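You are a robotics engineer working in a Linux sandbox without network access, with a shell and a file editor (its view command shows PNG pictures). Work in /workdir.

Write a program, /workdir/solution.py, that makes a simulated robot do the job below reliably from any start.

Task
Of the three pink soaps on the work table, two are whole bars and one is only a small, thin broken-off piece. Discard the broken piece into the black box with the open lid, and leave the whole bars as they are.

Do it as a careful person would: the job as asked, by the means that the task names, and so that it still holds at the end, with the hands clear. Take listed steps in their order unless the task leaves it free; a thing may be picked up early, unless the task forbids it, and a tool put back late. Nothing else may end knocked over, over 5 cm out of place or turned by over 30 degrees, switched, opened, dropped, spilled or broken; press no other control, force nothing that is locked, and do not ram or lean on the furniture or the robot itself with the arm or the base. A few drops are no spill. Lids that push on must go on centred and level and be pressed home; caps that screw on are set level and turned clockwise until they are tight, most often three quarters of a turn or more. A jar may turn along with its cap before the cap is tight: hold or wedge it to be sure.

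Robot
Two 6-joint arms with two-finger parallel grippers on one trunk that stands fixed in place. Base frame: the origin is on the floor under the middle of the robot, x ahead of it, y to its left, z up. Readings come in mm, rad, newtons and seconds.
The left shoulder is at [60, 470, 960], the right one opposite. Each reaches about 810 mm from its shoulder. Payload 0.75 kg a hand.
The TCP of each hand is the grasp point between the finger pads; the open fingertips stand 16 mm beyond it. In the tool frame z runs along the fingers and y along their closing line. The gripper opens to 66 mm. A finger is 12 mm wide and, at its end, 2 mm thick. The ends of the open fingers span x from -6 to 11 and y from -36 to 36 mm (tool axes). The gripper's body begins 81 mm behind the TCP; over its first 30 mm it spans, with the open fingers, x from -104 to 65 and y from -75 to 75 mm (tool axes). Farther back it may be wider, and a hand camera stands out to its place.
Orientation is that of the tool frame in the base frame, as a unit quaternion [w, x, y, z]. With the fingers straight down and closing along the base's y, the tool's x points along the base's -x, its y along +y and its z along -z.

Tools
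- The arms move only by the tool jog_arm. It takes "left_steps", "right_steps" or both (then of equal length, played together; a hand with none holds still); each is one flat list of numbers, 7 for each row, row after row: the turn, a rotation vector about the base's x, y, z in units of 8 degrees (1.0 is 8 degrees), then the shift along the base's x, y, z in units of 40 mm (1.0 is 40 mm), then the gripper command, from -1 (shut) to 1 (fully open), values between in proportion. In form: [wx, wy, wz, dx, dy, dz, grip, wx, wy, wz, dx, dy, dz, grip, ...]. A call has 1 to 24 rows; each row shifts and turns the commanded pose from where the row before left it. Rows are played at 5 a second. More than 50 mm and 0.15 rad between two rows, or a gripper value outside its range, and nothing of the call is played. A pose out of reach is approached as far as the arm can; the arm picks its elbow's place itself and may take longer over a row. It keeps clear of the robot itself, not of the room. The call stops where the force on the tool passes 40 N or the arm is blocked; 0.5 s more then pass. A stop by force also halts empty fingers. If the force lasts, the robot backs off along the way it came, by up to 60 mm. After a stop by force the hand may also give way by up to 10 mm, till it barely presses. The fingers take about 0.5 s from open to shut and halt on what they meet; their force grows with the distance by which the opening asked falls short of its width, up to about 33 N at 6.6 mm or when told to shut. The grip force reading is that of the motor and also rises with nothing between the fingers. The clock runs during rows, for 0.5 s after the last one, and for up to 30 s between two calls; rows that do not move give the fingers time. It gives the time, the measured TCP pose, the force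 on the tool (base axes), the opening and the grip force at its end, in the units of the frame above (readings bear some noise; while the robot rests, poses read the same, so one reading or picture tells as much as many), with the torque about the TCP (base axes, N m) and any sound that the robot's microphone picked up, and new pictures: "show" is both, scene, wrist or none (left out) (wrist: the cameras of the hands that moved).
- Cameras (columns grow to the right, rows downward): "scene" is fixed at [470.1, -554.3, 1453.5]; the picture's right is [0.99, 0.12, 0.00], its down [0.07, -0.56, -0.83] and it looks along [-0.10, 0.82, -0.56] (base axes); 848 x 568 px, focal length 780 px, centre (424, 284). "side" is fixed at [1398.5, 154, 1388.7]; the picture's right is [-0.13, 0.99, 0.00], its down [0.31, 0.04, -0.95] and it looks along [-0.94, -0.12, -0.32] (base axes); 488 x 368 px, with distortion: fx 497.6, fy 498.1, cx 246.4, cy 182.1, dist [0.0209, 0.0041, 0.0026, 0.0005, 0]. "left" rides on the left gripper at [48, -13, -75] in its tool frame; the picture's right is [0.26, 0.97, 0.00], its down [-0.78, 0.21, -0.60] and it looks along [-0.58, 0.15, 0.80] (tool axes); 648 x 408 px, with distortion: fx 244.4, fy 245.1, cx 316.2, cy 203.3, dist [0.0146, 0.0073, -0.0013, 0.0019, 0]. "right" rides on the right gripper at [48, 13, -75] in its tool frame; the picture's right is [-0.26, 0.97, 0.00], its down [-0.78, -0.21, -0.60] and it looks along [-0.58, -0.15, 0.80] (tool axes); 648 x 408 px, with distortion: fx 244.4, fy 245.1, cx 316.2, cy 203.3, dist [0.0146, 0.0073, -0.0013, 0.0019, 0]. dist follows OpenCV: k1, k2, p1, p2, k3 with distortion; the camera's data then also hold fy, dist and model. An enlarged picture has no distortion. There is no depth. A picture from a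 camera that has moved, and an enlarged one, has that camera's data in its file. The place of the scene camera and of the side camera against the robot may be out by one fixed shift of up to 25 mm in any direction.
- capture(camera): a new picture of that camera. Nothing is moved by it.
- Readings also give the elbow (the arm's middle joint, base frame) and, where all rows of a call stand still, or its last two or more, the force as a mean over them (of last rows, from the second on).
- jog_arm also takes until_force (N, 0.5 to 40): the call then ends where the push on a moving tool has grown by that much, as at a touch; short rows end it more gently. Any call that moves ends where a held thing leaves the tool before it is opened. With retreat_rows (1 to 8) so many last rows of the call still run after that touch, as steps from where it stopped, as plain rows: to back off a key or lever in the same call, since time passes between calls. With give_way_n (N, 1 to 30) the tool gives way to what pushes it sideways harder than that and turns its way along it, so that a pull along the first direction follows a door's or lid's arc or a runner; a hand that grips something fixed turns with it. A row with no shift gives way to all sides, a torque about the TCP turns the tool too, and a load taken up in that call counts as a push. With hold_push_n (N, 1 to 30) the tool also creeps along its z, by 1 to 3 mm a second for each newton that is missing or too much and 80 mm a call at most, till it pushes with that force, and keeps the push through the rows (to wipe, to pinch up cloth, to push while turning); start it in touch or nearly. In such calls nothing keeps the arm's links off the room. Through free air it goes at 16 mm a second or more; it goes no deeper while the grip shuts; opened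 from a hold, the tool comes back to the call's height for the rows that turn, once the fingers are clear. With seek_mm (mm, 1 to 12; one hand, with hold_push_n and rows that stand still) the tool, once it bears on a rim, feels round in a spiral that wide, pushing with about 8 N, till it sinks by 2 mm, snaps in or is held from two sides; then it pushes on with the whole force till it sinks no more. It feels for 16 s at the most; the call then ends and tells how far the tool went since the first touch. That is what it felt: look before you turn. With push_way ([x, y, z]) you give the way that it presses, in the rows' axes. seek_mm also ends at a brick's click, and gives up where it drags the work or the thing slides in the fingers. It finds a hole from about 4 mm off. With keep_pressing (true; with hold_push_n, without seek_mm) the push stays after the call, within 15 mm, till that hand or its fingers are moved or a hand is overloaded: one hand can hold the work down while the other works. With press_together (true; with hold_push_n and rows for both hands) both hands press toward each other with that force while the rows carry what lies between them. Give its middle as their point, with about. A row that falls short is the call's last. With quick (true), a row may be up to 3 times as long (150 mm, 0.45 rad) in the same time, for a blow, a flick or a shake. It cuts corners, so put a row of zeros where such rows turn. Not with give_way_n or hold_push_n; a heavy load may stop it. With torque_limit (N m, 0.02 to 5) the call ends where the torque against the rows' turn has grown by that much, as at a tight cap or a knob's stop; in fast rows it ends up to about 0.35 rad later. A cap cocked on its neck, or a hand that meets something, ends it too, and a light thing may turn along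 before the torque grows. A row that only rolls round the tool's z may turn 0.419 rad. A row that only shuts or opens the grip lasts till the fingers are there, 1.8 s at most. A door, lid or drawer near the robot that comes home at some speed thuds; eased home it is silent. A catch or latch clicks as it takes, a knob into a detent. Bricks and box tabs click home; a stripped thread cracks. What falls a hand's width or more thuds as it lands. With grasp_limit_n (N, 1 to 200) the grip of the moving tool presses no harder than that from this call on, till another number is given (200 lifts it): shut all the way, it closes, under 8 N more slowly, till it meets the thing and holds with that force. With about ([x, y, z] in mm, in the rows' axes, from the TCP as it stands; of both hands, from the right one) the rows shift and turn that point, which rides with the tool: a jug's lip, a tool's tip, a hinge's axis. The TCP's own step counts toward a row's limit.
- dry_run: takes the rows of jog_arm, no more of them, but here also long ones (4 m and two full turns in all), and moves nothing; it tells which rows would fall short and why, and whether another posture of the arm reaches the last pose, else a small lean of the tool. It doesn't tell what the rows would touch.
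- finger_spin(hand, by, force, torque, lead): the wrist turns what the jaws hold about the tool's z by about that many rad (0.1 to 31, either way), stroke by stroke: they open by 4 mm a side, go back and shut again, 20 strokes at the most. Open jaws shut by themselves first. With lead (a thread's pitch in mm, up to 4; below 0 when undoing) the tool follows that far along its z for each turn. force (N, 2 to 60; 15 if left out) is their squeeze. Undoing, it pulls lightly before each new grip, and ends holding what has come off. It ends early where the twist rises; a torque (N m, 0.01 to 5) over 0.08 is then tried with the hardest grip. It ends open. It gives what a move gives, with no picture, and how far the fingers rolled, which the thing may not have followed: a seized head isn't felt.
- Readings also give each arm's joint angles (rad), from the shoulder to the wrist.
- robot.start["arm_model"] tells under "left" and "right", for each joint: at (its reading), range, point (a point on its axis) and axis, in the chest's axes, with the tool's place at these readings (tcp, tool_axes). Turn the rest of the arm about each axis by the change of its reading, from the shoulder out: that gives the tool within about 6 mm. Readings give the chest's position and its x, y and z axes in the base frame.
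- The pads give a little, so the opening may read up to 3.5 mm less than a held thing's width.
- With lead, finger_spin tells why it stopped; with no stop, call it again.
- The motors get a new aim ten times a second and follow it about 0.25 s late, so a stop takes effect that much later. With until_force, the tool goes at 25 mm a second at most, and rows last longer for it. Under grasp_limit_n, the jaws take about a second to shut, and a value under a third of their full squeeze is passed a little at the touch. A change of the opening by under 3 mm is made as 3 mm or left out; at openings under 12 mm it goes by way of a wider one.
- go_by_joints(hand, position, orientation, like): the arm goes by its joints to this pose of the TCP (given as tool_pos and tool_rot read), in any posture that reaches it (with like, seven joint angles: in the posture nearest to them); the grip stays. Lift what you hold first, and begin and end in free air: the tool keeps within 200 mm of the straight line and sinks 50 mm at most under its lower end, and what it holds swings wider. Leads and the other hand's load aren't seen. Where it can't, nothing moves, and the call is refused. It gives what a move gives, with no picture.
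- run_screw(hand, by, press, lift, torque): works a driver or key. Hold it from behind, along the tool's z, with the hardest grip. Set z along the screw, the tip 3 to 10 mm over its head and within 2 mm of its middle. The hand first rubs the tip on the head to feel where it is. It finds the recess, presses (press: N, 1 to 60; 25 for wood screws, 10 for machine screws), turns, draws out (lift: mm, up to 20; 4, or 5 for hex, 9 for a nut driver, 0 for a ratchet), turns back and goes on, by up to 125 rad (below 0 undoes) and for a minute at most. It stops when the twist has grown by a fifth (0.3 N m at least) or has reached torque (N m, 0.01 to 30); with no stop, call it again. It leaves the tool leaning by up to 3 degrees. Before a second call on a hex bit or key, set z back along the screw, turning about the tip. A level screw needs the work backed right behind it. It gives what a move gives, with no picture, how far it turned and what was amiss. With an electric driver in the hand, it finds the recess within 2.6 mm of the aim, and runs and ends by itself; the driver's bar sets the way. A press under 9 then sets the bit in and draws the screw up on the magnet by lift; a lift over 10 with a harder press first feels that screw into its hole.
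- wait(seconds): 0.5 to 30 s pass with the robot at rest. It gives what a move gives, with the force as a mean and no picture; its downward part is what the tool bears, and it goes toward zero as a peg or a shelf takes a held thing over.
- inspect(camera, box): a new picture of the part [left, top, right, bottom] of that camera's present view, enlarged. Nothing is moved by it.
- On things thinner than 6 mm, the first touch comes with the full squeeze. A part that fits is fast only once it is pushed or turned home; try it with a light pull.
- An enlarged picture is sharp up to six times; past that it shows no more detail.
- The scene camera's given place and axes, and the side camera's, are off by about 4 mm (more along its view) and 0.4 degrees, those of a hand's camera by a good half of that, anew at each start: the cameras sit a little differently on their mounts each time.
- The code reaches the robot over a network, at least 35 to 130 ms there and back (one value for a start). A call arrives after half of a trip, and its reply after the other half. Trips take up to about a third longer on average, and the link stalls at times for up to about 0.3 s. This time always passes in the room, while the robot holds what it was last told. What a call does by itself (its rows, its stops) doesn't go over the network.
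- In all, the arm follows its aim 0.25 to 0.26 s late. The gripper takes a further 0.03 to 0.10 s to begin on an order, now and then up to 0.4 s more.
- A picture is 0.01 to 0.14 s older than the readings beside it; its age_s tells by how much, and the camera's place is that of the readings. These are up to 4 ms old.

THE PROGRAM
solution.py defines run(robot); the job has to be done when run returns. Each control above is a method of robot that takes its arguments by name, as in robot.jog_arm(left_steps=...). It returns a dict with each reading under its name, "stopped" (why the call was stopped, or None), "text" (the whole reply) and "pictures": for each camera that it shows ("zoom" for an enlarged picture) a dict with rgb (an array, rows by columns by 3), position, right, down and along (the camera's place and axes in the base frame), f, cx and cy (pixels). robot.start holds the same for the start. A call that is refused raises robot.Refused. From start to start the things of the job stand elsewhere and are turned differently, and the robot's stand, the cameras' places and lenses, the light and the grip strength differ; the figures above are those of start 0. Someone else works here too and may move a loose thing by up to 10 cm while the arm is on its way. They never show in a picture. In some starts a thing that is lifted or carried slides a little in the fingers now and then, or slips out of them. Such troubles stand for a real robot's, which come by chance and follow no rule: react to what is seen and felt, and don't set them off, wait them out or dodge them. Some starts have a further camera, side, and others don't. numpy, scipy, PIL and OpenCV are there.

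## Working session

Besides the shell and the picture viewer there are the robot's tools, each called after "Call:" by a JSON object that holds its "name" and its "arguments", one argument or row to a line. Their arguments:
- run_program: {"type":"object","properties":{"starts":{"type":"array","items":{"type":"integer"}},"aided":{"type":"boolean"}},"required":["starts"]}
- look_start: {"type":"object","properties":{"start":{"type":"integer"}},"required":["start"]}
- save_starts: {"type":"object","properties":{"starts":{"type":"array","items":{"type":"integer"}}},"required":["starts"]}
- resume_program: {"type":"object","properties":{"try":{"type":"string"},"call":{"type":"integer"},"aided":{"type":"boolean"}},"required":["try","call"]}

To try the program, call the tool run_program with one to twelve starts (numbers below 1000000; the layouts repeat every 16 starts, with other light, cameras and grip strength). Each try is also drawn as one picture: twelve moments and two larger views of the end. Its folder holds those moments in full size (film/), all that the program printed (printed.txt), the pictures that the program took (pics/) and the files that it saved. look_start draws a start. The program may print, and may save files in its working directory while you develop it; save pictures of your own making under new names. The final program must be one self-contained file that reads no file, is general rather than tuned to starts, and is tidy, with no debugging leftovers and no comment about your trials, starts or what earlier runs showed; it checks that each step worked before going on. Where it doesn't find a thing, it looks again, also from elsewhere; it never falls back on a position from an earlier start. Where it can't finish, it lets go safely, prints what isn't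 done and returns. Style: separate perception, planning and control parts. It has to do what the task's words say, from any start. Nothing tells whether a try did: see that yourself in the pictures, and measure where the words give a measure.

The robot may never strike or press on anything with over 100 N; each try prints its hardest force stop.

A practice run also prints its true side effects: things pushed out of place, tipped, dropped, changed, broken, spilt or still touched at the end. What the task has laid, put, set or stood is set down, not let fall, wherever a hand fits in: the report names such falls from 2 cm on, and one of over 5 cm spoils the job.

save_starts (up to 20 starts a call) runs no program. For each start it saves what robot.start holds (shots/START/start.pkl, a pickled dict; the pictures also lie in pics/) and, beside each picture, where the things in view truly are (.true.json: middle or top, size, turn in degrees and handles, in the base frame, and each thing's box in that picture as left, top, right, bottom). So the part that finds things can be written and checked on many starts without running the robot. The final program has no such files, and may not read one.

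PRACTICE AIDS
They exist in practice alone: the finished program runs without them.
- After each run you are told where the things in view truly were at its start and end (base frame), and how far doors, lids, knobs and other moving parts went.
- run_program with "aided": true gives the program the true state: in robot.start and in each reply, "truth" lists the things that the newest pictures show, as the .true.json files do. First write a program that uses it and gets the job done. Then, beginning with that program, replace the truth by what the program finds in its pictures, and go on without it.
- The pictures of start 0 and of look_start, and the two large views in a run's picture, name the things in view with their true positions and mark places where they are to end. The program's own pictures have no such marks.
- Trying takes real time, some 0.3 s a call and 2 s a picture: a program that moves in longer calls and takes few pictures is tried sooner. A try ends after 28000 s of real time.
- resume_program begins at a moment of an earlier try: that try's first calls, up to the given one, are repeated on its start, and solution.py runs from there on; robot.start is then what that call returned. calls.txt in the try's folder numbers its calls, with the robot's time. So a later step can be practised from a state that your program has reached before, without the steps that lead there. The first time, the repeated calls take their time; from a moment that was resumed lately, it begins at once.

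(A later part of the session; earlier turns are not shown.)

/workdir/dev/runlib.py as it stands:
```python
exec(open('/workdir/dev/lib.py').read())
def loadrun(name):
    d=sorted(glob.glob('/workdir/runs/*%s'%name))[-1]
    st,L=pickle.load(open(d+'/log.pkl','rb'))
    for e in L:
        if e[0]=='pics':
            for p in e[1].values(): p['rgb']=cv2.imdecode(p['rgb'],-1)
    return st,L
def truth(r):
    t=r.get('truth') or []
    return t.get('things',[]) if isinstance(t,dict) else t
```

Call:
{"name": "run_program", "arguments": {
  "starts": [2,8,9,10,11,12,14,15],
  "aided": true
}}

```text
start 2: the program ran to its end; ended at 93 s after 55 calls; force stops 0; side effects: none; picture: runs/010_start2/film.png
truly, at the start (base frame, mm): soap end middle [438.0, 92.0, 847.0], turned 127.0 degrees; cotton pad box middle [571.0, 100.0, 891.0], turned -118.0 degrees; soap bar middle [450.0, 180.0, 858.0], turned 90.0 degrees; soap bar middle [450.0, -70.0, 858.0], turned 160.0 degrees; cotton pad box lid middle [591.0, 89.0, 984.0], turned to 80.0 degrees (shut 0.0, open 80.0); sewing machine stitch length dial middle [620.0, 285.0, 950.0], turned to 0.0 degrees (shut 0.0, open 120.0); sewing machine crank middle [680.0, 217.0, 1040.0], turned to -0.0 degrees (shut 0.0, open 360.0)
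truly, at the end (base frame, mm): cotton pad box middle [572.0, 99.0, 891.0], turned -118.0 degrees; soap bar middle [450.0, 180.0, 858.0], turned 90.0 degrees; sewing machine stitch length dial middle [620.0, 285.0, 950.0], turned to 0.0 degrees (shut 0.0, open 120.0); cotton pad box lid middle [592.0, 89.0, 984.0], turned to 80.0 degrees (shut 0.0, open 80.0); soap bar middle [450.0, -70.0, 858.0], turned 160.0 degrees; sewing machine crank middle [680.0, 217.0, 1040.0], turned to -0.0 degrees (shut 0.0, open 360.0); thread spool middle [420.0, 620.0, 865.0], turned 90.0 degrees; linen napkin middle [569.0, -429.0, 852.0], its own corners [[709.0, -558.0, 853.0], [699.0, -298.0, 853.0], [436.0, -304.0, 853.0], [446.0, -564.0, 853.0]], 100% lying open
truly, parts that move: cotton pad box lid turns from 0 (shut) to 80 (open) degrees: 80 at the start, 80 to 80 on the way, 80 at the end; sewing machine stitch length dial turns from 0 (shut) to 120 (open) degrees: 0 at the start, 0 to 0 on the way, 0 at the end; sewing machine crank turns from 0 (shut) to 360 (open) degrees: -0 at the start, -0 to -0 on the way, -0 at the end; work table notions top drawer slides from 0 (shut) to 350 (open) mm: 0 at the start, 0 to 0 on the way, 0 at the end; needle bar slides from 0 (shut) to 22 (open) mm: 0 at the start, 0 to 0 on the way, 0 at the end; presser foot slides from 0 (shut) to 25 (open) mm: 0 at the start, 0 to 0 on the way, 0 at the end
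[92 s] Done: the broken piece lies in the box, and the hands are clear.

start 8: the program ran to its end; ended at 275 s after 145 calls; force stops 0; side effects: soap end on the floor; picture: runs/010_start8/film.png
truly, at the start (base frame, mm): soap end middle [410.0, 110.0, 847.0], turned -2.0 degrees; cotton pad box middle [586.0, 51.0, 891.0], turned -42.0 degrees; soap bar middle [450.0, 230.0, 858.0], turned 90.0 degrees; soap bar middle [450.0, -20.0, 858.0], turned 160.0 degrees; cotton pad box lid middle [601.0, 68.0, 984.0], turned to 80.0 degrees (shut 0.0, open 80.0); sewing machine stitch length dial middle [620.0, 335.0, 950.0], turned to 0.0 degrees (shut 0.0, open 120.0); sewing machine crank middle [680.0, 267.0, 1040.0], turned to -0.0 degrees (shut 0.0, open 360.0)
truly, at the end (base frame, mm): soap end middle [420.0, 97.0, 7.0], turned -49.0 degrees; cotton pad box middle [586.0, 51.0, 891.0], turned -42.0 degrees; soap bar middle [450.0, 230.0, 858.0], turned 90.0 degrees; sewing machine stitch length dial middle [620.0, 335.0, 950.0], turned to 0.0 degrees (shut 0.0, open 120.0); sewing machine crank middle [680.0, 267.0, 1040.0], turned to -0.0 degrees (shut 0.0, open 360.0); linen napkin middle [569.0, -379.0, 852.0], its own corners [[709.0, -508.0, 853.0], [699.0, -248.0, 853.0], [436.0, -254.0, 853.0], [446.0, -514.0, 853.0]], 100% lying open; cotton pad box lid middle [601.0, 68.0, 984.0], turned to 80.0 degrees (shut 0.0, open 80.0)
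truly, parts that move: cotton pad box lid turns from 0 (shut) to 80 (open) degrees: 80 at the start, 80 to 80 on the way, 80 at the end; sewing machine stitch length dial turns from 0 (shut) to 120 (open) degrees: 0 at the start, 0 to 0 on the way, 0 at the end; sewing machine crank turns from 0 (shut) to 360 (open) degrees: -0 at the start, -0 to -0 on the way, -0 at the end; work table notions top drawer slides from 0 (shut) to 350 (open) mm: 0 at the start, 0 to 0 on the way, 0 at the end; presser foot slides from 0 (shut) to 25 (open) mm: 0 at the start, 0 to 0 on the way, 0 at the end; needle bar slides from 0 (shut) to 22 (open) mm: 0 at the start, 0 to 0 on the way, 0 at the end
[120 s] Setback: the piece is nowhere to be seen.
[170 s] Setback: the piece is nowhere to be seen.
[218 s] Setback: the piece is nowhere to be seen.
[270 s] Setback: the piece is nowhere to be seen.
[274 s] Not done: the broken piece was not seen in the box.

start 9: the program ran to its end; ended at 95 s after 53 calls; force stops 0; side effects: none; picture: runs/010_start9/film.png
truly, at the start (base frame, mm): soap end middle [364.0, 78.0, 847.0], turned -151.0 degrees; cotton pad box middle [567.0, 0.0, 891.0], turned -134.0 degrees; soap bar middle [400.0, -70.0, 858.0], turned 160.0 degrees; soap bar middle [400.0, 180.0, 858.0], turned 90.0 degrees; cotton pad box lid middle [583.0, -16.0, 984.0], turned to 80.0 degrees (shut 0.0, open 80.0); sewing machine crank middle [630.0, 217.0, 1040.0], turned to -0.0 degrees (shut 0.0, open 360.0); sewing machine stitch length dial middle [570.0, 285.0, 950.0], turned to 0.0 degrees (shut 0.0, open 120.0)
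truly, at the end (base frame, mm): cotton pad box middle [567.0, 0.0, 891.0], turned -135.0 degrees; soap bar middle [400.0, 180.0, 858.0], turned 90.0 degrees; sewing machine stitch length dial middle [570.0, 285.0, 950.0], turned to 0.0 degrees (shut 0.0, open 120.0); sewing machine crank middle [630.0, 217.0, 1040.0], turned to -0.0 degrees (shut 0.0, open 360.0); soap bar middle [400.0, -70.0, 858.0], turned 160.0 degrees; linen napkin middle [519.0, -429.0, 852.0], its own corners [[659.0, -558.0, 853.0], [649.0, -298.0, 853.0], [386.0, -304.0, 853.0], [396.0, -564.0, 853.0]], 100% lying open; thread spool middle [370.0, 620.0, 865.0], turned 90.0 degrees; presser foot middle [634.0, 536.0, 1060.0], slid to 0.0 (shut 0.0, open 25.0); needle bar middle [612.0, 536.0, 955.0], slid to 0.0 (shut 0.0, open 22.0)
truly, parts that move: cotton pad box lid turns from 0 (shut) to 80 (open) degrees: 80 at the start, 80 to 80 on the way, 80 at the end; sewing machine crank turns from 0 (shut) to 360 (open) degrees: -0 at the start, -0 to -0 on the way, -0 at the end; sewing machine stitch length dial turns from 0 (shut) to 120 (open) degrees: 0 at the start, 0 to 0 on the way, 0 at the end; presser foot slides from 0 (shut) to 25 (open) mm: 0 at the start, 0 to 0 on the way, 0 at the end; needle bar slides from 0 (shut) to 22 (open) mm: 0 at the start, 0 to 0 on the way, 0 at the end; work table notions top drawer slides from 0 (shut) to 350 (open) mm: 0 at the start, 0 to 0 on the way, 0 at the end
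[95 s] Done: the broken piece lies in the box, and the hands are clear.

start 10: the program ran to its end; ended at 112 s after 64 calls; force stops 0; side effects: none; picture: runs/010_start10/film.png
truly, at the start (base frame, mm): soap end middle [368.0, 43.0, 847.0], turned -125.0 degrees; cotton pad box middle [528.0, -94.0, 891.0], turned 125.0 degrees; cotton pad box lid middle [509.0, -107.0, 984.0], turned to 80.0 degrees (shut 0.0, open 80.0); soap bar middle [400.0, -70.0, 858.0], turned 160.0 degrees; soap bar middle [400.0, 180.0, 858.0], turned 90.0 degrees; sewing machine crank middle [630.0, 217.0, 1040.0], turned to -0.0 degrees (shut 0.0, open 360.0); sewing machine stitch length dial middle [570.0, 285.0, 950.0], turned to 0.0 degrees (shut 0.0, open 120.0); linen napkin middle [519.0, -429.0, 852.0], its own corners [[659.0, -558.0, 853.0], [649.0, -298.0, 853.0], [386.0, -304.0, 853.0], [396.0, -564.0, 853.0]], 100% lying open
truly, at the end (base frame, mm): soap end middle [541.0, -102.0, 851.0], turned -38.0 degrees; cotton pad box middle [527.0, -92.0, 891.0], turned 126.0 degrees; soap bar middle [400.0, 180.0, 858.0], turned 90.0 degrees; sewing machine stitch length dial middle [570.0, 285.0, 950.0], turned to 0.0 degrees (shut 0.0, open 120.0); cotton pad box lid middle [509.0, -106.0, 984.0], turned to 80.0 degrees (shut 0.0, open 80.0); sewing machine crank middle [630.0, 217.0, 1040.0], turned to -0.0 degrees (shut 0.0, open 360.0); soap bar middle [400.0, -70.0, 858.0], turned 160.0 degrees; linen napkin middle [519.0, -429.0, 852.0], its own corners [[659.0, -558.0, 853.0], [649.0, -298.0, 853.0], [386.0, -304.0, 853.0], [396.0, -564.0, 853.0]], 100% lying open; thread spool middle [370.0, 620.0, 865.0], turned 90.0 degrees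; presser foot middle [634.0, 536.0, 1060.0], slid to 0.0 (shut 0.0, open 25.0); needle bar middle [612.0, 536.0, 955.0], slid to 0.0 (shut 0.0, open 22.0)
truly, parts that move: cotton pad box lid turns from 0 (shut) to 80 (open) degrees: 80 at the start, 80 to 80 on the way, 80 at the end; sewing machine crank turns from 0 (shut) to 360 (open) degrees: -0 at the start, -0 to -0 on the way, -0 at the end; sewing machine stitch length dial turns from 0 (shut) to 120 (open) degrees: 0 at the start, 0 to 0 on the way, 0 at the end; presser foot slides from 0 (shut) to 25 (open) mm: 0 at the start, 0 to 0 on the way, 0 at the end; work table notions top drawer slides from 0 (shut) to 350 (open) mm: 0 at the start, 0 to 0 on the way, 0 at the end; needle bar slides from 0 (shut) to 22 (open) mm: 0 at the start, 0 to 0 on the way, 0 at the end
[33 s] Setback: the piece is no longer where it was.
[111 s] Done: the broken piece lies in the box, and the hands are clear.

start 11: the program ran to its end; ended at 310 s after 159 calls; force stops 16, the hardest at 62 N; side effects: sewing machine wheel was changed; soap end is still touched; picture: runs/010_start11/film.png
truly, at the start (base frame, mm): soap end middle [485.0, 11.0, 847.0], turned -97.0 degrees; cotton pad box middle [561.0, -155.0, 891.0], turned -56.0 degrees; soap bar middle [400.0, -120.0, 858.0], turned 160.0 degrees; soap bar middle [400.0, 130.0, 858.0], turned 90.0 degrees; cotton pad box lid middle [580.0, -142.0, 984.0], turned to 80.0 degrees (shut 0.0, open 80.0); sewing machine crank middle [630.0, 167.0, 1040.0], turned to -0.0 degrees (shut 0.0, open 360.0); sewing machine stitch length dial middle [570.0, 235.0, 950.0], turned to 0.0 degrees (shut 0.0, open 120.0)
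truly, at the end (base frame, mm): soap end middle [417.0, 92.0, 934.0], turned 6.0 degrees; cotton pad box middle [561.0, -155.0, 891.0], turned -56.0 degrees; soap bar middle [400.0, 130.0, 858.0], turned 90.0 degrees; soap bar middle [400.0, -120.0, 858.0], turned 160.0 degrees; sewing machine crank middle [630.0, 167.0, 1038.0], turned to -9.1 degrees (shut 0.0, open 360.0); cotton pad box lid middle [580.0, -142.0, 984.0], turned to 80.0 degrees (shut 0.0, open 80.0); work table notions top drawer middle [485.0, 235.0, 631.0], slid to 0.0 (shut 0.0, open 350.0); floor cloth middle [727.0, -88.0, 843.0], its own corners [[824.0, -161.0, 843.0], [800.0, 5.0, 843.0], [634.0, -17.0, 843.0], [658.0, -183.0, 843.0]], 100% lying open; linen napkin middle [519.0, -479.0, 852.0], its own corners [[659.0, -608.0, 853.0], [649.0, -348.0, 853.0], [386.0, -354.0, 853.0], [396.0, -614.0, 853.0]], 100% lying open
truly, parts that move: cotton pad box lid turns from 0 (shut) to 80 (open) degrees: 80 at the start, 80 to 80 on the way, 80 at the end; sewing machine crank turns from 0 (shut) to 360 (open) degrees: -0 at the start, -9.1 to 15.1 on the way, -9.1 at the end; sewing machine stitch length dial turns from 0 (shut) to 120 (open) degrees: 0 at the start, 0 to 0 on the way, 0 at the end; presser foot slides from 0 (shut) to 25 (open) mm: 0 at the start, 0 to 0 on the way, 0 at the end; needle bar slides from 0 (shut) to 22 (open) mm: 0 at the start, 0 to 0.1 on the way, 0.1 at the end; work table notions top drawer slides from 0 (shut) to 350 (open) mm: 0 at the start, 0 to 0 on the way, 0 at the end
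hand): the arm was blocked (hand on something outside); the commanded pose is now the measured one).
[216 s] Setback: the arm stopped (stopped in row 12 (left hand): the force on the tool passed its limit at 40 N (the readings are from after the stop); the commanded pose is now the measured one).
[223 s] Setback: the arm stopped (stopped in row 8 (left hand): the arm was blocked (hand on something outside); the commanded pose is now the measured one).
[231 s] Setback: the arm stopped (stopped in row 5 (left hand): the force on the tool passed its limit at 40 N (the readings are from after the stop); the commanded pose is now the measured one).
[238 s] Setback: the arm stopped (stopped in row 6 (left hand): the arm was blocked (hand on something outside); the commanded pose is now the measured one).
[246 s] Setback: the arm stopped (stopped in row 5 (left hand): the force on the tool passed its limit at 40 N (the readings are from after the stop); the commanded pose is now the measured one).
[254 s] Setback: the arm stopped (stopped in row 7 (left hand): the force on the tool passed its limit at 40 N (the readings are from after the stop); the commanded pose is now the measured one).
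[273 s] Setback: the arm stopped (stopped in row 3 (left hand): the force on the tool passed its limit at 40 N (the readings are from after the stop); the commanded pose is now the measured one).
[282 s] Setback: the arm stopped (stopped in row 17 (left hand): the force on the tool passed its limit at 40 N (the readings are from after the stop); the commanded pose is now the measured one).
[289 s] Setback: the arm stopped (stopped in row 6 (left hand): the force on the tool passed its limit at 40 N (the readings are from after the stop); the commanded pose is now the measured one).
[291 s] Setback: the arm stopped (stopped in row 7 (left hand): the force on the tool passed its limit at 48 N (the readings are from after the stop); the commanded pose is now the measured one).
[292 s] Setback: the arm stopped (stopped in row 6 (left hand): the force on the tool passed its limit at 40 N (the readings are from after the stop); the commanded pose is now the measured one).
[302 s] Setback: there is less room than was planned for.
[305 s] Setback: there is less room than was planned for.
[307 s] Setback: there is less room than was planned for.
[310 s] Setback: there is less room than was planned for.
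[310 s] Not done: the broken piece was not seen in the box. The hands are not clear.

start 12: the program ran to its end; ended at 115 s after 57 calls; force stops 0; side effects: none; picture: runs/010_start12/film.png
truly, at the start (base frame, mm): soap end middle [470.0, 61.0, 847.0], turned -19.0 degrees; cotton pad box middle [599.0, 0.0, 891.0], turned 35.0 degrees; soap bar middle [450.0, 180.0, 858.0], turned 90.0 degrees; soap bar middle [450.0, -70.0, 858.0], turned 160.0 degrees; cotton pad box lid middle [586.0, 19.0, 984.0], turned to 80.0 degrees (shut 0.0, open 80.0); sewing machine stitch length dial middle [620.0, 285.0, 950.0], turned to 0.0 degrees (shut 0.0, open 120.0); sewing machine crank middle [680.0, 217.0, 1040.0], turned to -0.0 degrees (shut 0.0, open 360.0)
truly, at the end (base frame, mm): soap end middle [583.0, -7.0, 859.0], turned -178.0 degrees; cotton pad box middle [599.0, 0.0, 891.0], turned 35.0 degrees; soap bar middle [450.0, 180.0, 858.0], turned 90.0 degrees; sewing machine stitch length dial middle [620.0, 285.0, 950.0], turned to 0.0 degrees (shut 0.0, open 120.0); soap bar middle [450.0, -70.0, 858.0], turned 160.0 degrees; linen napkin middle [569.0, -429.0, 852.0], its own corners [[709.0, -558.0, 853.0], [699.0, -298.0, 853.0], [436.0, -304.0, 853.0], [446.0, -564.0, 853.0]], 100% lying open; sewing machine crank middle [680.0, 217.0, 1040.0], turned to -0.0 degrees (shut 0.0, open 360.0); thread spool middle [420.0, 620.0, 865.0], turned 90.0 degrees
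truly, parts that move: cotton pad box lid turns from 0 (shut) to 80 (open) degrees: 80 at the start, 80 to 80 on the way, 80 at the end; sewing machine stitch length dial turns from 0 (shut) to 120 (open) degrees: 0 at the start, 0 to 0 on the way, 0 at the end; sewing machine crank turns from 0 (shut) to 360 (open) degrees: -0 at the start, -0 to -0 on the way, -0 at the end; work table notions top drawer slides from 0 (shut) to 350 (open) mm: 0 at the start, 0 to 0 on the way, 0 at the end
[114 s] Done: the broken piece lies in the box, and the hands are clear.

start 14: the program ran to its end; ended at 79 s after 50 calls; force stops 0; side effects: none; picture: runs/010_start14/film.png
truly, at the start (base frame, mm): soap end middle [452.0, 84.0, 847.0], turned 79.0 degrees; cotton pad box middle [535.0, -97.0, 891.0], turned -103.0 degrees; soap bar middle [400.0, -70.0, 858.0], turned 160.0 degrees; soap bar middle [400.0, 180.0, 858.0], turned 90.0 degrees; cotton pad box lid middle [557.0, -102.0, 984.0], turned to 80.0 degrees (shut 0.0, open 80.0); sewing machine crank middle [630.0, 217.0, 1040.0], turned to -0.0 degrees (shut 0.0, open 360.0); sewing machine stitch length dial middle [570.0, 285.0, 950.0], turned to 0.0 degrees (shut 0.0, open 120.0)
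truly, at the end (base frame, mm): soap end middle [532.0, -104.0, 860.0], turned 170.0 degrees; cotton pad box middle [536.0, -97.0, 891.0], turned -103.0 degrees; soap bar middle [400.0, 180.0, 858.0], turned 90.0 degrees; sewing machine stitch length dial middle [570.0, 285.0, 950.0], turned to 0.0 degrees (shut 0.0, open 120.0); cotton pad box lid middle [558.0, -102.0, 984.0], turned to 80.0 degrees (shut 0.0, open 80.0); sewing machine crank middle [630.0, 217.0, 1040.0], turned to -0.0 degrees (shut 0.0, open 360.0); soap bar middle [400.0, -70.0, 858.0], turned 160.0 degrees; linen napkin middle [519.0, -429.0, 852.0], its own corners [[659.0, -558.0, 853.0], [649.0, -298.0, 853.0], [386.0, -304.0, 853.0], [396.0, -564.0, 853.0]], 100% lying open; presser foot middle [634.0, 536.0, 1060.0], slid to 0.0 (shut 0.0, open 25.0); thread spool middle [370.0, 620.0, 865.0], turned 90.0 degrees
truly, parts that move: cotton pad box lid turns from 0 (shut) to 80 (open) degrees: 80 at the start, 80 to 80 on the way, 80 at the end; sewing machine crank turns from 0 (shut) to 360 (open) degrees: -0 at the start, -0 to -0 on the way, -0 at the end; sewing machine stitch length dial turns from 0 (shut) to 120 (open) degrees: 0 at the start, 0 to 0 on the way, 0 at the end; presser foot slides from 0 (shut) to 25 (open) mm: 0 at the start, 0 to 0 on the way, 0 at the end; work table notions top drawer slides from 0 (shut) to 350 (open) mm: 0 at the start, 0 to 0 on the way, 0 at the end; needle bar slides from 0 (shut) to 22 (open) mm: 0 at the start, 0 to 0 on the way, 0 at the end
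[78 s] Done: the broken piece lies in the box, and the hands are clear.

start 15: the program ran to its end; ended at 107 s after 59 calls; force stops 0; side effects: none; picture: runs/010_start15/film.png
truly, at the start (base frame, mm): soap end middle [531.0, 64.0, 847.0], turned -172.0 degrees; cotton pad box middle [549.0, -84.0, 891.0], turned 40.0 degrees; cotton pad box lid middle [534.0, -67.0, 984.0], turned to 80.0 degrees (shut 0.0, open 80.0); soap bar middle [400.0, -70.0, 858.0], turned 160.0 degrees; soap bar middle [400.0, 180.0, 858.0], turned 90.0 degrees; sewing machine crank middle [630.0, 217.0, 1040.0], turned to -0.0 degrees (shut 0.0, open 360.0); sewing machine stitch length dial middle [570.0, 285.0, 950.0], turned to 0.0 degrees (shut 0.0, open 120.0)
truly, at the end (base frame, mm): cotton pad box middle [548.0, -85.0, 891.0], turned 40.0 degrees; soap bar middle [400.0, 180.0, 858.0], turned 90.0 degrees; sewing machine stitch length dial middle [570.0, 285.0, 950.0], turned to 0.0 degrees (shut 0.0, open 120.0); sewing machine crank middle [630.0, 217.0, 1040.0], turned to -0.0 degrees (shut 0.0, open 360.0); cotton pad box lid middle [533.0, -68.0, 984.0], turned to 80.0 degrees (shut 0.0, open 80.0); soap bar middle [400.0, -70.0, 858.0], turned 160.0 degrees; linen napkin middle [519.0, -429.0, 852.0], its own corners [[659.0, -558.0, 853.0], [649.0, -298.0, 853.0], [386.0, -304.0, 853.0], [396.0, -564.0, 853.0]], 100% lying open; thread spool middle [370.0, 620.0, 865.0], turned 90.0 degrees; presser foot middle [634.0, 536.0, 1060.0], slid to 0.0 (shut 0.0, open 25.0)
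truly, parts that move: cotton pad box lid turns from 0 (shut) to 80 (open) degrees: 80 at the start, 80 to 80 on the way, 80 at the end; sewing machine crank turns from 0 (shut) to 360 (open) degrees: -0 at the start, -0 to -0 on the way, -0 at the end; sewing machine stitch length dial turns from 0 (shut) to 120 (open) degrees: 0 at the start, 0 to 0 on the way, 0 at the end; presser foot slides from 0 (shut) to 25 (open) mm: 0 at the start, 0 to 0 on the way, 0 at the end; needle bar slides from 0 (shut) to 22 (open) mm: 0 at the start, 0 to 0 on the way, 0 at the end; work table notions top drawer slides from 0 (shut) to 350 (open) mm: 0 at the start, 0 to 0 on the way, 0 at the end
[106 s] Done: the broken piece lies in the box, and the hands are clear.
```

```bash
cd /workdir && head -50 runs/010_start8/notes.txt | cut -c1-190; python dev/acc.py 010_start8 | head -20 | cut -c1-160
```

```text
   0.0 look 0 s - 1.5s new ['bar 1', 'bar 2', 'box', 'piece'] gone [] pe:0.99 bx:0.38 doubt 
   0.0 look 0 s - 0.7s new ['box'] gone [] pe:0.91 bx:0.60 doubt 
   0.0 look 0 l - 0.2s new [] gone [] pe:0.73 bx:0.39 doubt 6.2 6.7
   0.0 look 0 r - 0.1s new [] gone [] pe:0.00 bx:0.48 doubt 7.0 7.1
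   0.0 route 0.0s left True len 115 clr 40.00
   4.8 route 0.1s right True len 276 clr 40.00
   8.8 look 1 sslr T 5.7s new ['machine'] gone [] pe:0.99/0.87/0.63/0.56 bx:0.21/0.62/0.69/0.88 me:0.08/-0.03/0.09/0.24 doubt 4.1 4.3 5.1 5.0
   8.8 grasp 0.6s left cost 0.00 open 51 tilt 1 cam down rel [-1.3 -0.  17.7] str 0.84 clr 40.00
   8.8 grasp 0.5s right cost 1.68 open 51 tilt 41 cam down rel [-8.6  1.1 19.2] str 0.92 clr 11.75
   8.8 release 2.9s left cost 1.83 open 31 tilt 91 cam down rel [-24.9 -21.3 129.9] str 0.89 clr 11.75
   8.8 release 2.2s right cost 1.48 open 31 tilt 70 cam up rel [  7.4 -26.4 126.4] str 0.91 clr 14.68
   8.8 choose 6.2s left 1.83 direct
  22.4 set_opening 0.0s left 51.00 51.00
  22.4 route 0.0s left True len 342 clr 40.00
  26.6 look 2 sl - 1.3s new [] gone [] pe:0.93/1.00 bx:0.23/0.13 me:0.08/0.00 doubt 1.4 1.6
  29.3 settle 0.0s True miss [-0.4  1.6  0.5  0.3  0.1  0.3] F [-17.2  16.   -4.9]
  30.0 look 3 sl - 1.1s new [] gone [] pe:0.85/1.00 bx:0.22/0.14 me:0.08/0.00 doubt 1.1 1.4
  34.3 settle 0.0s True miss [ 0.2  0.2  1.6 -0.  -0.   0.1] F [ 4.4 -5.3  5.2]
  35.0 look 4 sl - 0.9s new [] gone [] pe:0.47/1.00 bx:0.22/0.07 me:0.09/0.00 doubt 0.8 1.2
  37.4 settle 0.0s True miss [ 0.8  0.  -1.2 -0.1  0.1  0.1] F [ 2.7 -4.9  6. ]
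  38.2 look 5 sl - 0.8s new [] gone [] pe:0.34/1.00 bx:0.19/0.06 me:0.08/0.00 doubt 0.6 1.1
  40.4 settle 0.0s True miss [-0.2  0.7 -0.5  0.1  0.1  0.2] F [ 4.  -4.2  7.2]
  41.1 look 6 sl - 0.8s new ['box'] gone [] pe:0.22/0.99 bx:0.38/0.01 me:0.08/0.00 doubt 0.5 1.8
  41.1 settle 0.0s False miss [-0.   0.7 -0.8 -0.1  0.1 -0.1] F [ 2.2 -3.9  5.8]
  43.4 set_opening 0.0s left 0.00 29.90
  46.4 look 7 sl - 0.1s new [] gone ['piece'] bx:0.38/0.00 me:0.08/0.00 doubt 1.8
  46.4 route 0.7s left True len 321 clr 17.95
  58.2 look 8 sl - 0.1s new [] gone [] bx:0.36/-0.00 me:0.09/0.00 doubt 3.0
  59.7 settle 0.0s True miss [ 2.4  1.2  2.1 -0.   0.1  0.7] F [-1.  -5.8  1.3]
  60.5 look 9 sl - 0.1s new [] gone [] bx:0.37/-0.03 me:0.09/0.00 doubt 3.0
  63.7 settle 0.0s True miss [-0.7  0.5  0.2 -0.  -0.1 -0.2] F [-2.7 14.   3.8]
  64.5 look 10 sl - 0.1s new [] gone [] bx:0.33/-0.04 me:0.09/0.00 doubt 3.2
  66.1 settle 0.0s True miss [ 1.1 -0.7  0.3  0.   0.2  0.1] F [-5.7 14.8  4.4]
  66.9 look 11 sl - 0.1s new [] gone [] bx:0.33/-0.03 me:0.08/0.00 doubt 3.3
  68.3 settle 0.0s True miss [-0.1 -0.5  1.1  0.   0.1  0.2] F [-6.  14.4  4.1]
  69.1 look 12 sl - 0.1s new [] gone [] bx:0.33/-0.08 me:0.07/0.00 doubt 3.3
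  69.1 settle 0.0s False miss [-0.2 -0.3  1.   0.1  0.1  0. ] F [-5.7 14.1  4.6]
  70.8 set_opening 0.0s left 43.40 42.90
  74.1 set_opening 0.0s left 66.00 65.90
  74.9 look 13 sl T 1.4s new [] gone [] bx:0.36/-0.03 me:0.08/0.00 doubt 3.0
  74.9 pink_in_box 0.0s left 0.00 of 0
  74.9 viewpoint 0.3s left 48 0.71 [ 285.7  -42.  1098.2]
  74.9 viewpoint 0.4s right 48 0.53 [ 292.5 -122.4 1078.8]
  78.8 route 0.0s left True len 456 clr 40.00
  84.0 route 0.0s right True len 212 clr 40.00
  88.9 look 14 sr T 2.2s new ['box'] gone [] bx:0.15/0.19 me:0.09/0.00 doubt 4.6
  88.9 pink_in_box 0.0s right 0.00 of 0
  88.9 pink_in_box 0.0s right 0.00 of 0
  88.9 route 0.0s right True len 204 clr 40.00
  96.4 look 15 sslr T 4.8s new ['box'] gone [] bx:0.21/0.62/0.69/0.85 me:0.09/-0.03/0.01/0.21 doubt 3.9 4.7
== 010_start8
 0 t=  0 box/common [ 7.8 -5.3  0.1] byaw -48.2 piece err [ 0.7 -0.7 -0. ] true [410. 110. 847.] 0
 0 t=  0 box/common [ 8.1 -0.2 -0. ] byaw 1.3 piece err [-0.9  0.   0.2] true [410. 110. 847.] 0
 0 t=  0 box/common [3.9 2.8 0. ] byaw 1.2 piece err [-0.8  1.4  0.1] true [410. 110. 847.] 0
 0 t=  0 box/common [4.1 2.5 0. ] byaw 0.8 piece err [-0.8  1.3  0.1] true [410. 110. 847.] 0
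 1 t=  9 box/common [3.3 3.8 0. ] byaw 0.9 piece err [-0.3 -0.1  0.1] true [410. 110. 847.] 0
 2 t= 27 box/common [3.7 3.6 0.1] byaw 0.8 piece err [ 0.1 -0.1  0.1] true [410. 110. 847.] 0
 3 t= 30 box/common [3.6 3.5 0.1] byaw 0.8 piece err [ 0.4 -0.1  0.2] true [410. 110. 847.] 0
 4 t= 35 box/common [3.6 3.7 0.1] byaw 0.7 piece err [0.4 0.2 0.1] true [410. 110. 847.] 0
 5 t= 38 box/common [3.5 4.  0.1] byaw 0.6 piece err [ 0.2 -0.1 -0. ] true [410. 110. 847.] 0
 6 t= 41 box/common [ 4.1  4.3 -0.1] byaw -47.9 piece err [-0.5 -0.1  0.1] true [410. 110. 847.] 0
 7 t= 46 box/common [ 4.   4.3 -0.1] byaw -47.9 HELD err [-1.  -0.4 -0.7] tilt est 3 true 3 true in box frame [-175.8  -70.8   78. ]
 8 t= 58 box/common [ 4.3  4.8 -0.1] byaw -48.0 HELD err [-5.5 -4.9  4.1] tilt est 89 true 90 true in box frame [-197.4 -267.9  169. ]
 9 t= 60 box/common [ 4.3  4.8 -0.1] byaw -48.0 HELD err [-5.5 -5.4  4.8] tilt est 90 true 89 true in box frame [-200.6 -261.4  157. ]
10 t= 64 box/common [ 4.3  4.8 -0.1] byaw -48.0 HELD err [-5.3 -6.2  4.9] tilt est 90 true 89 true in box frame [-166.4 -257.5  140. ]
11 t= 67 box/common [ 4.3  4.8 -0.1] byaw -48.0 HELD err [-5.9 -5.2  4.6] tilt est 90 true 89 true in box frame [-150.2 -257.7  130. ]
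12 t= 69 box/common [ 4.3  4.8 -0. ] byaw -48.0 HELD err [-5.7 -5.   4.7] tilt est 90 true 89 true in box frame [-138.8 -256.8  123. ]
13 t= 75 box/common [ 4.1  5.1 -0. ] byaw -48.5 no piece; true [420.  97.   7.]
14 t= 89 box/common [ 2.7  5.  -0.1] byaw 179.2 no piece; true [420.  97.   7.]
15 t= 96 box/common [ 4.   4.8 -0.1] byaw 0.9 no piece; true [420.  97.   7.]
```

```bash
cd /workdir && head -75 runs/010_start11/notes.txt | cut -c1-200; python dev/acc.py 010_start11 | head -16 | cut -c1-160
```

```text
   0.0 look 0 s - 1.4s new ['bar 1', 'bar 2', 'box', 'piece'] gone [] pe:0.97 bx:0.49 doubt 
   0.0 look 0 s - 1.3s new ['box'] gone [] pe:0.99 bx:0.53 doubt 
   0.0 look 0 l - 0.1s new [] gone [] pe:0.94 bx:0.00 doubt 8.8 9.8
   0.0 look 0 r - 0.5s new ['box'] gone [] pe:0.00 bx:0.66 doubt 6.6 7.3
   0.0 route 0.0s left True len 244 clr 40.00
   6.3 route 0.0s right True len 136 clr 40.00
   9.9 look 1 sslr T 6.3s new ['box', 'machine'] gone [] pe:0.97/0.99/0.38/1.00 bx:-0.10/0.53/0.00/0.77 me:0.16/0.09/0.22/0.31 doubt 6.1 6.3 4.9 4.6
   9.9 grasp 0.8s left cost 0.71 open 51 tilt 31 cam up rel [-8.   0.3 18. ] str 0.91 clr 20.29
   9.9 grasp 1.0s right cost 1.75 open 51 tilt 43 cam down rel [-9.4 -1.  19.1] str 0.92 clr 15.53
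   9.9 release 1.4s left cost 7.21 open 31 tilt 92 cam up rel [-30.9 -14.8 205.1] str 0.97 clr 15.09
   9.9 release 3.9s right cost 0.67 open 31 tilt 36 cam up rel [  1.2 -16.9 122.3] str 0.81 clr 14.72
   9.9 choose 7.1s right 2.42 direct
  25.4 set_opening 0.0s right 51.00 50.90
  25.4 route 0.0s right True len 455 clr 40.00
  30.5 look 2 sr - 1.2s new ['box'] gone [] pe:0.98/0.98 bx:0.50/0.01 me:0.11/0.02 doubt 1.4 2.4
  33.2 settle 0.0s True miss [-0.  -0.9  0.5 -0.2  0.1 -0. ] F [ -9.4 -22.8  -0.7]
  34.0 look 3 sr - 0.2s new [] gone [] pe:0.98/0.98 bx:0.50/0.01 me:0.11/0.01 doubt 1.3 2.2
  36.3 settle 0.0s True miss [ 2.8 -0.1 -0.   0.1  0.  -0.2] F [-13.2 -21.9   1.6]
  37.2 look 4 sr - 0.2s new [] gone [] pe:0.90/0.97 bx:0.50/0.00 me:0.11/0.00 doubt 1.1 2.0
  39.0 settle 0.0s True miss [ 0.1 -0.   0.7 -0.1 -0.1 -0.1] F [-13.7 -21.5   2.5]
  39.9 look 5 sr - 0.2s new [] gone [] pe:0.61/0.89 bx:0.51/0.00 me:0.11/0.00 doubt 0.9 1.9
  41.6 settle 0.0s True miss [-0.7 -1.1 -0.3 -0.2 -0.1 -0.3] F [-13.8 -24.2   1. ]
  42.4 look 6 sr - 0.2s new [] gone [] pe:0.44/0.85 bx:0.51/0.00 me:0.11/0.00 doubt 0.7 1.9
  42.4 settle 0.0s False miss [-0.7 -1.1 -0.7 -0.1 -0.1 -0.2] F [-13.  -23.5   1.4]
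  44.3 set_opening 0.0s right 0.00 30.60
  47.1 look 7 sr - 0.1s new [] gone ['piece'] bx:0.50/0.03 me:0.11/0.02 doubt 2.2
  47.1 route 0.5s right False len 173 clr 26.22
  47.1 PRINT Setback: the right hand has no clear way.
  48.8 look 8 sr T 1.4s new [] gone ['machine'] bx:0.50/0.05 doubt 2.2
  48.8 release 0.3s right cost 20562.17 open 32 tilt 90 cam down rel [ 27.8  13.9 116.6] str 1.06 clr -4.44
  48.8 set_down 0.5s right cost 0.07 open 32 tilt 43 cam down rel [420.8  42.9 859.8] str 0.88 clr 11.58
  48.8 route 0.5s right True len 86 clr 34.40
  59.8 load [ 2.1  0.  15.4] -> [ 3.2  1.6 14.4] turned [-0.4 -0.9  0.3]
  59.8 look 9 sr - 0.2s new [] gone [] bx:0.50/0.08 doubt 3.6
  59.8 settle 0.0s False miss [ 5.6  4.   1.7  1.7 -3.1 -0.5] F [18.3 16.  -3.1]
  63.8 settle 0.0s True miss [ 0.6 -0.1  0.4 -0.   0.2 -0.1] F [-14.8 -15.3   2.2]
  64.6 look 10 sr - 0.2s new [] gone [] bx:0.51/0.09 doubt 3.7
  66.5 settle 0.0s True miss [0.1 1.  0.5 0.1 0.  0.1] F [-14.3 -16.2   2.4]
  67.3 look 11 sr - 0.2s new [] gone [] bx:0.50/0.04 doubt 3.8
  69.0 settle 0.0s True miss [-0.2  0.2 -0.5 -0.  -0.1  0.2] F [-13.8 -16.4   2.9]
  69.9 look 12 sr - 0.2s new [] gone [] bx:0.50/0.04 doubt 3.4
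  74.0 settle 0.0s True miss [-0.6 -1.9 -5.4 -0.3 -0.3  0.6] F [3.7 3.7 6.2]
  74.8 look 13 sr - 0.2s new [] gone [] bx:0.50/0.05 doubt 3.4
  77.8 settle 0.0s True miss [-0.2 -1.2 -5.9 -0.4  0.3  0.1] F [ 5.2  6.7 10.3]
  79.9 set_opening 0.0s right 44.10 44.50
  83.6 set_opening 0.0s right 66.00 65.50
  84.5 look 14 sr T 1.7s new ['piece'] gone [] pe:0.00/0.56 bx:0.51/0.08 doubt 1.5 2.2
  84.5 grasp 0.3s left cost 0.06 open 51 tilt 9 cam down rel [ 0.4  0.  18.6] str 0.88 clr 14.33
  84.5 grasp 0.4s right cost 0.89 open 51 tilt 35 cam down rel [-6.4  0.2 19.4] str 0.90 clr 28.44
  84.5 release 2.8s left cost 1.22 open 31 tilt 64 cam up rel [ -4.1 -20.6 125.4] str 0.89 clr 14.49
  84.5 release 0.2s right cost 20564.42 open 31 tilt 91 cam down rel [ 26.7  12.8 125.1] str 1.06 clr -4.65
  84.5 choose 3.8s left 1.28 direct
  84.5 route 0.0s right True len 447 clr 40.00
  95.8 set_opening 0.0s left 51.00 50.90
  95.8 route 0.0s left True len 374 clr 40.00
 100.3 look 15 sl - 0.3s new [] gone [] pe:0.75/0.72 bx:0.50/0.00 doubt 1.4 2.1
 102.1 settle 0.0s True miss [ 0.7  3.6 -1.7  0.3  0.5  0.4] F [ 0.6 -0.3  4.2]
 102.9 look 16 sl - 0.3s new [] gone [] pe:0.75/0.72 bx:0.51/0.00 doubt 1.2 2.0
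 105.5 settle 0.0s True miss [-0.5 -0.9 -1.2  0.2  0.   0.1] F [-4.7  3.8  1.9]
 106.3 look 17 sl - 0.2s new [] gone [] pe:0.63/0.68 bx:0.51/0.00 doubt 0.9 1.9
 108.3 settle 0.0s True miss [-1.6 -0.8 -1.6 -0.2  0.1 -0.3] F [ 1.1 -0.8  4.5]
 109.2 look 18 sl - 0.2s new [] gone [] pe:0.32/0.66 bx:0.51/0.00 doubt 0.9 1.8
 110.9 settle 0.0s True miss [ 0.2 -0.8  0.2  0.3  0.   0.2] F [ 4.1 -2.7  5.8]
 111.7 look 19 sl - 0.2s new [] gone [] pe:0.24/0.59 bx:0.51/0.00 doubt 0.8 1.9
 111.7 settle 0.0s False miss [ 0.4 -1.1 -0.4  0.3  0.1  0.3] F [ 2.  -2.3  4.3]
 113.6 set_opening 0.0s left 0.00 29.80
 116.7 load [ 0.4  0.  12.1] -> [ 0.1 -1.9 13.3] turned [ 0.9 -1.  -0.8]
 116.7 look 20 sl - 0.2s new [] gone ['piece'] bx:0.51/0.00 doubt 1.9
 116.7 route 0.5s left True len 296 clr 25.80
 125.5 PRINT Setback: the arm stopped (stopped in row 9 (left hand): the arm was blocked (hand on something outside); the commanded pose is now the measured one).
 126.3 look 21 sl T 1.7s new [] gone [] bx:0.50/-0.11 doubt 3.0
 126.3 release 2.7s left cost 1.44 open 31 tilt 75 cam down rel [ 11.6 -24.1 129. ] str 0.90 clr 14.32
 126.3 route 0.3s left True len 160 clr 28.97
 136.7 PRINT Setback: the arm stopped (stopped in row 6 (left hand): the force on the tool passed its limit at 44 N (the readings are from after the stop); the commanded pose is now the measured one).
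 137.6 look 22 sl T 1.4s new [] gone [] bx:0.48/-0.12 doubt 3.7
== 010_start11
 0 t=  0 box/common [  5.9 -10.2   0. ] byaw -124.2 piece err [0.1 1.  0.1] true [485.  11. 847.] 0
 0 t=  0 box/common [  7.7 -13.9  -0. ] byaw -166.6 piece err [-5.1  6.4 -0.1] true [485.  11. 847.] 0
 0 t=  0 box/common [  4.9 -11.9  -0. ] byaw -166.6 piece err [-5.2  6.2 -0. ] true [485.  11. 847.] 0
 0 t=  0 box/common [ 8.4 -4.6 -0.1] byaw 2.9 piece err [-7.3 -0.4  0.1] true [485.  11. 847.] 0
 1 t= 10 box/common [ 2.7 -2.9  0.3] byaw 0.6 piece err [-2.2 -0.9 -0.3] true [485.  11. 847.] 0
 2 t= 30 box/common [-0.2 -5.2  0.1] byaw -124.3 piece err [-0.2  1.4 -0. ] true [485.  11. 847.] 0
 3 t= 34 box/common [-0.1 -5.4  0. ] byaw -124.3 piece err [-0.3  1.6  0.1] true [485.  11. 847.] 0
 4 t= 37 box/common [-0.  -5.4  0. ] byaw -124.3 piece err [-0.3  1.7  0.1] true [485.  11. 847.] 0
 5 t= 40 box/common [-0.  -5.4  0. ] byaw -124.2 piece err [-0.2  1.7  0.1] true [485.  11. 847.] 0
 6 t= 42 box/common [ 0.  -5.5  0. ] byaw -124.2 piece err [-0.1  1.9  0.1] true [485.  11. 847.] 0
 7 t= 47 box/common [ 0.1 -5.7  0. ] byaw -124.2 HELD err [0.7 2.1 0.3] tilt est 1 true 2 true in box frame [-199.1    1.6   65. ]
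 8 t= 49 box/common [ 0.2 -5.8  0. ] byaw -124.1 HELD err [ 0.5  2.1 -0.5] tilt est 0 true 2 true in box frame [-199.1    1.6   66. ]
 9 t= 60 box/common [ 0.2 -5.9  0. ] byaw -124.1 HELD err [ 1.2 -3.  -0.2] tilt est 4 true 2 true in box frame [-216.5  -27.7   57. ]
10 t= 65 box/common [ 0.2 -6.  -0. ] byaw -124.0 HELD err [ 0.5 -2.5  0.2] tilt est 1 true 2 true in box frame [-239.1   -7.6   30. ]
11 t= 67 box/common [ 0.2 -6.1 -0. ] byaw -124.0 HELD err [ 0.5 -2.1 -0.6] tilt est 1 true 2 true in box frame [-249.6   -1.7   16. ]
```

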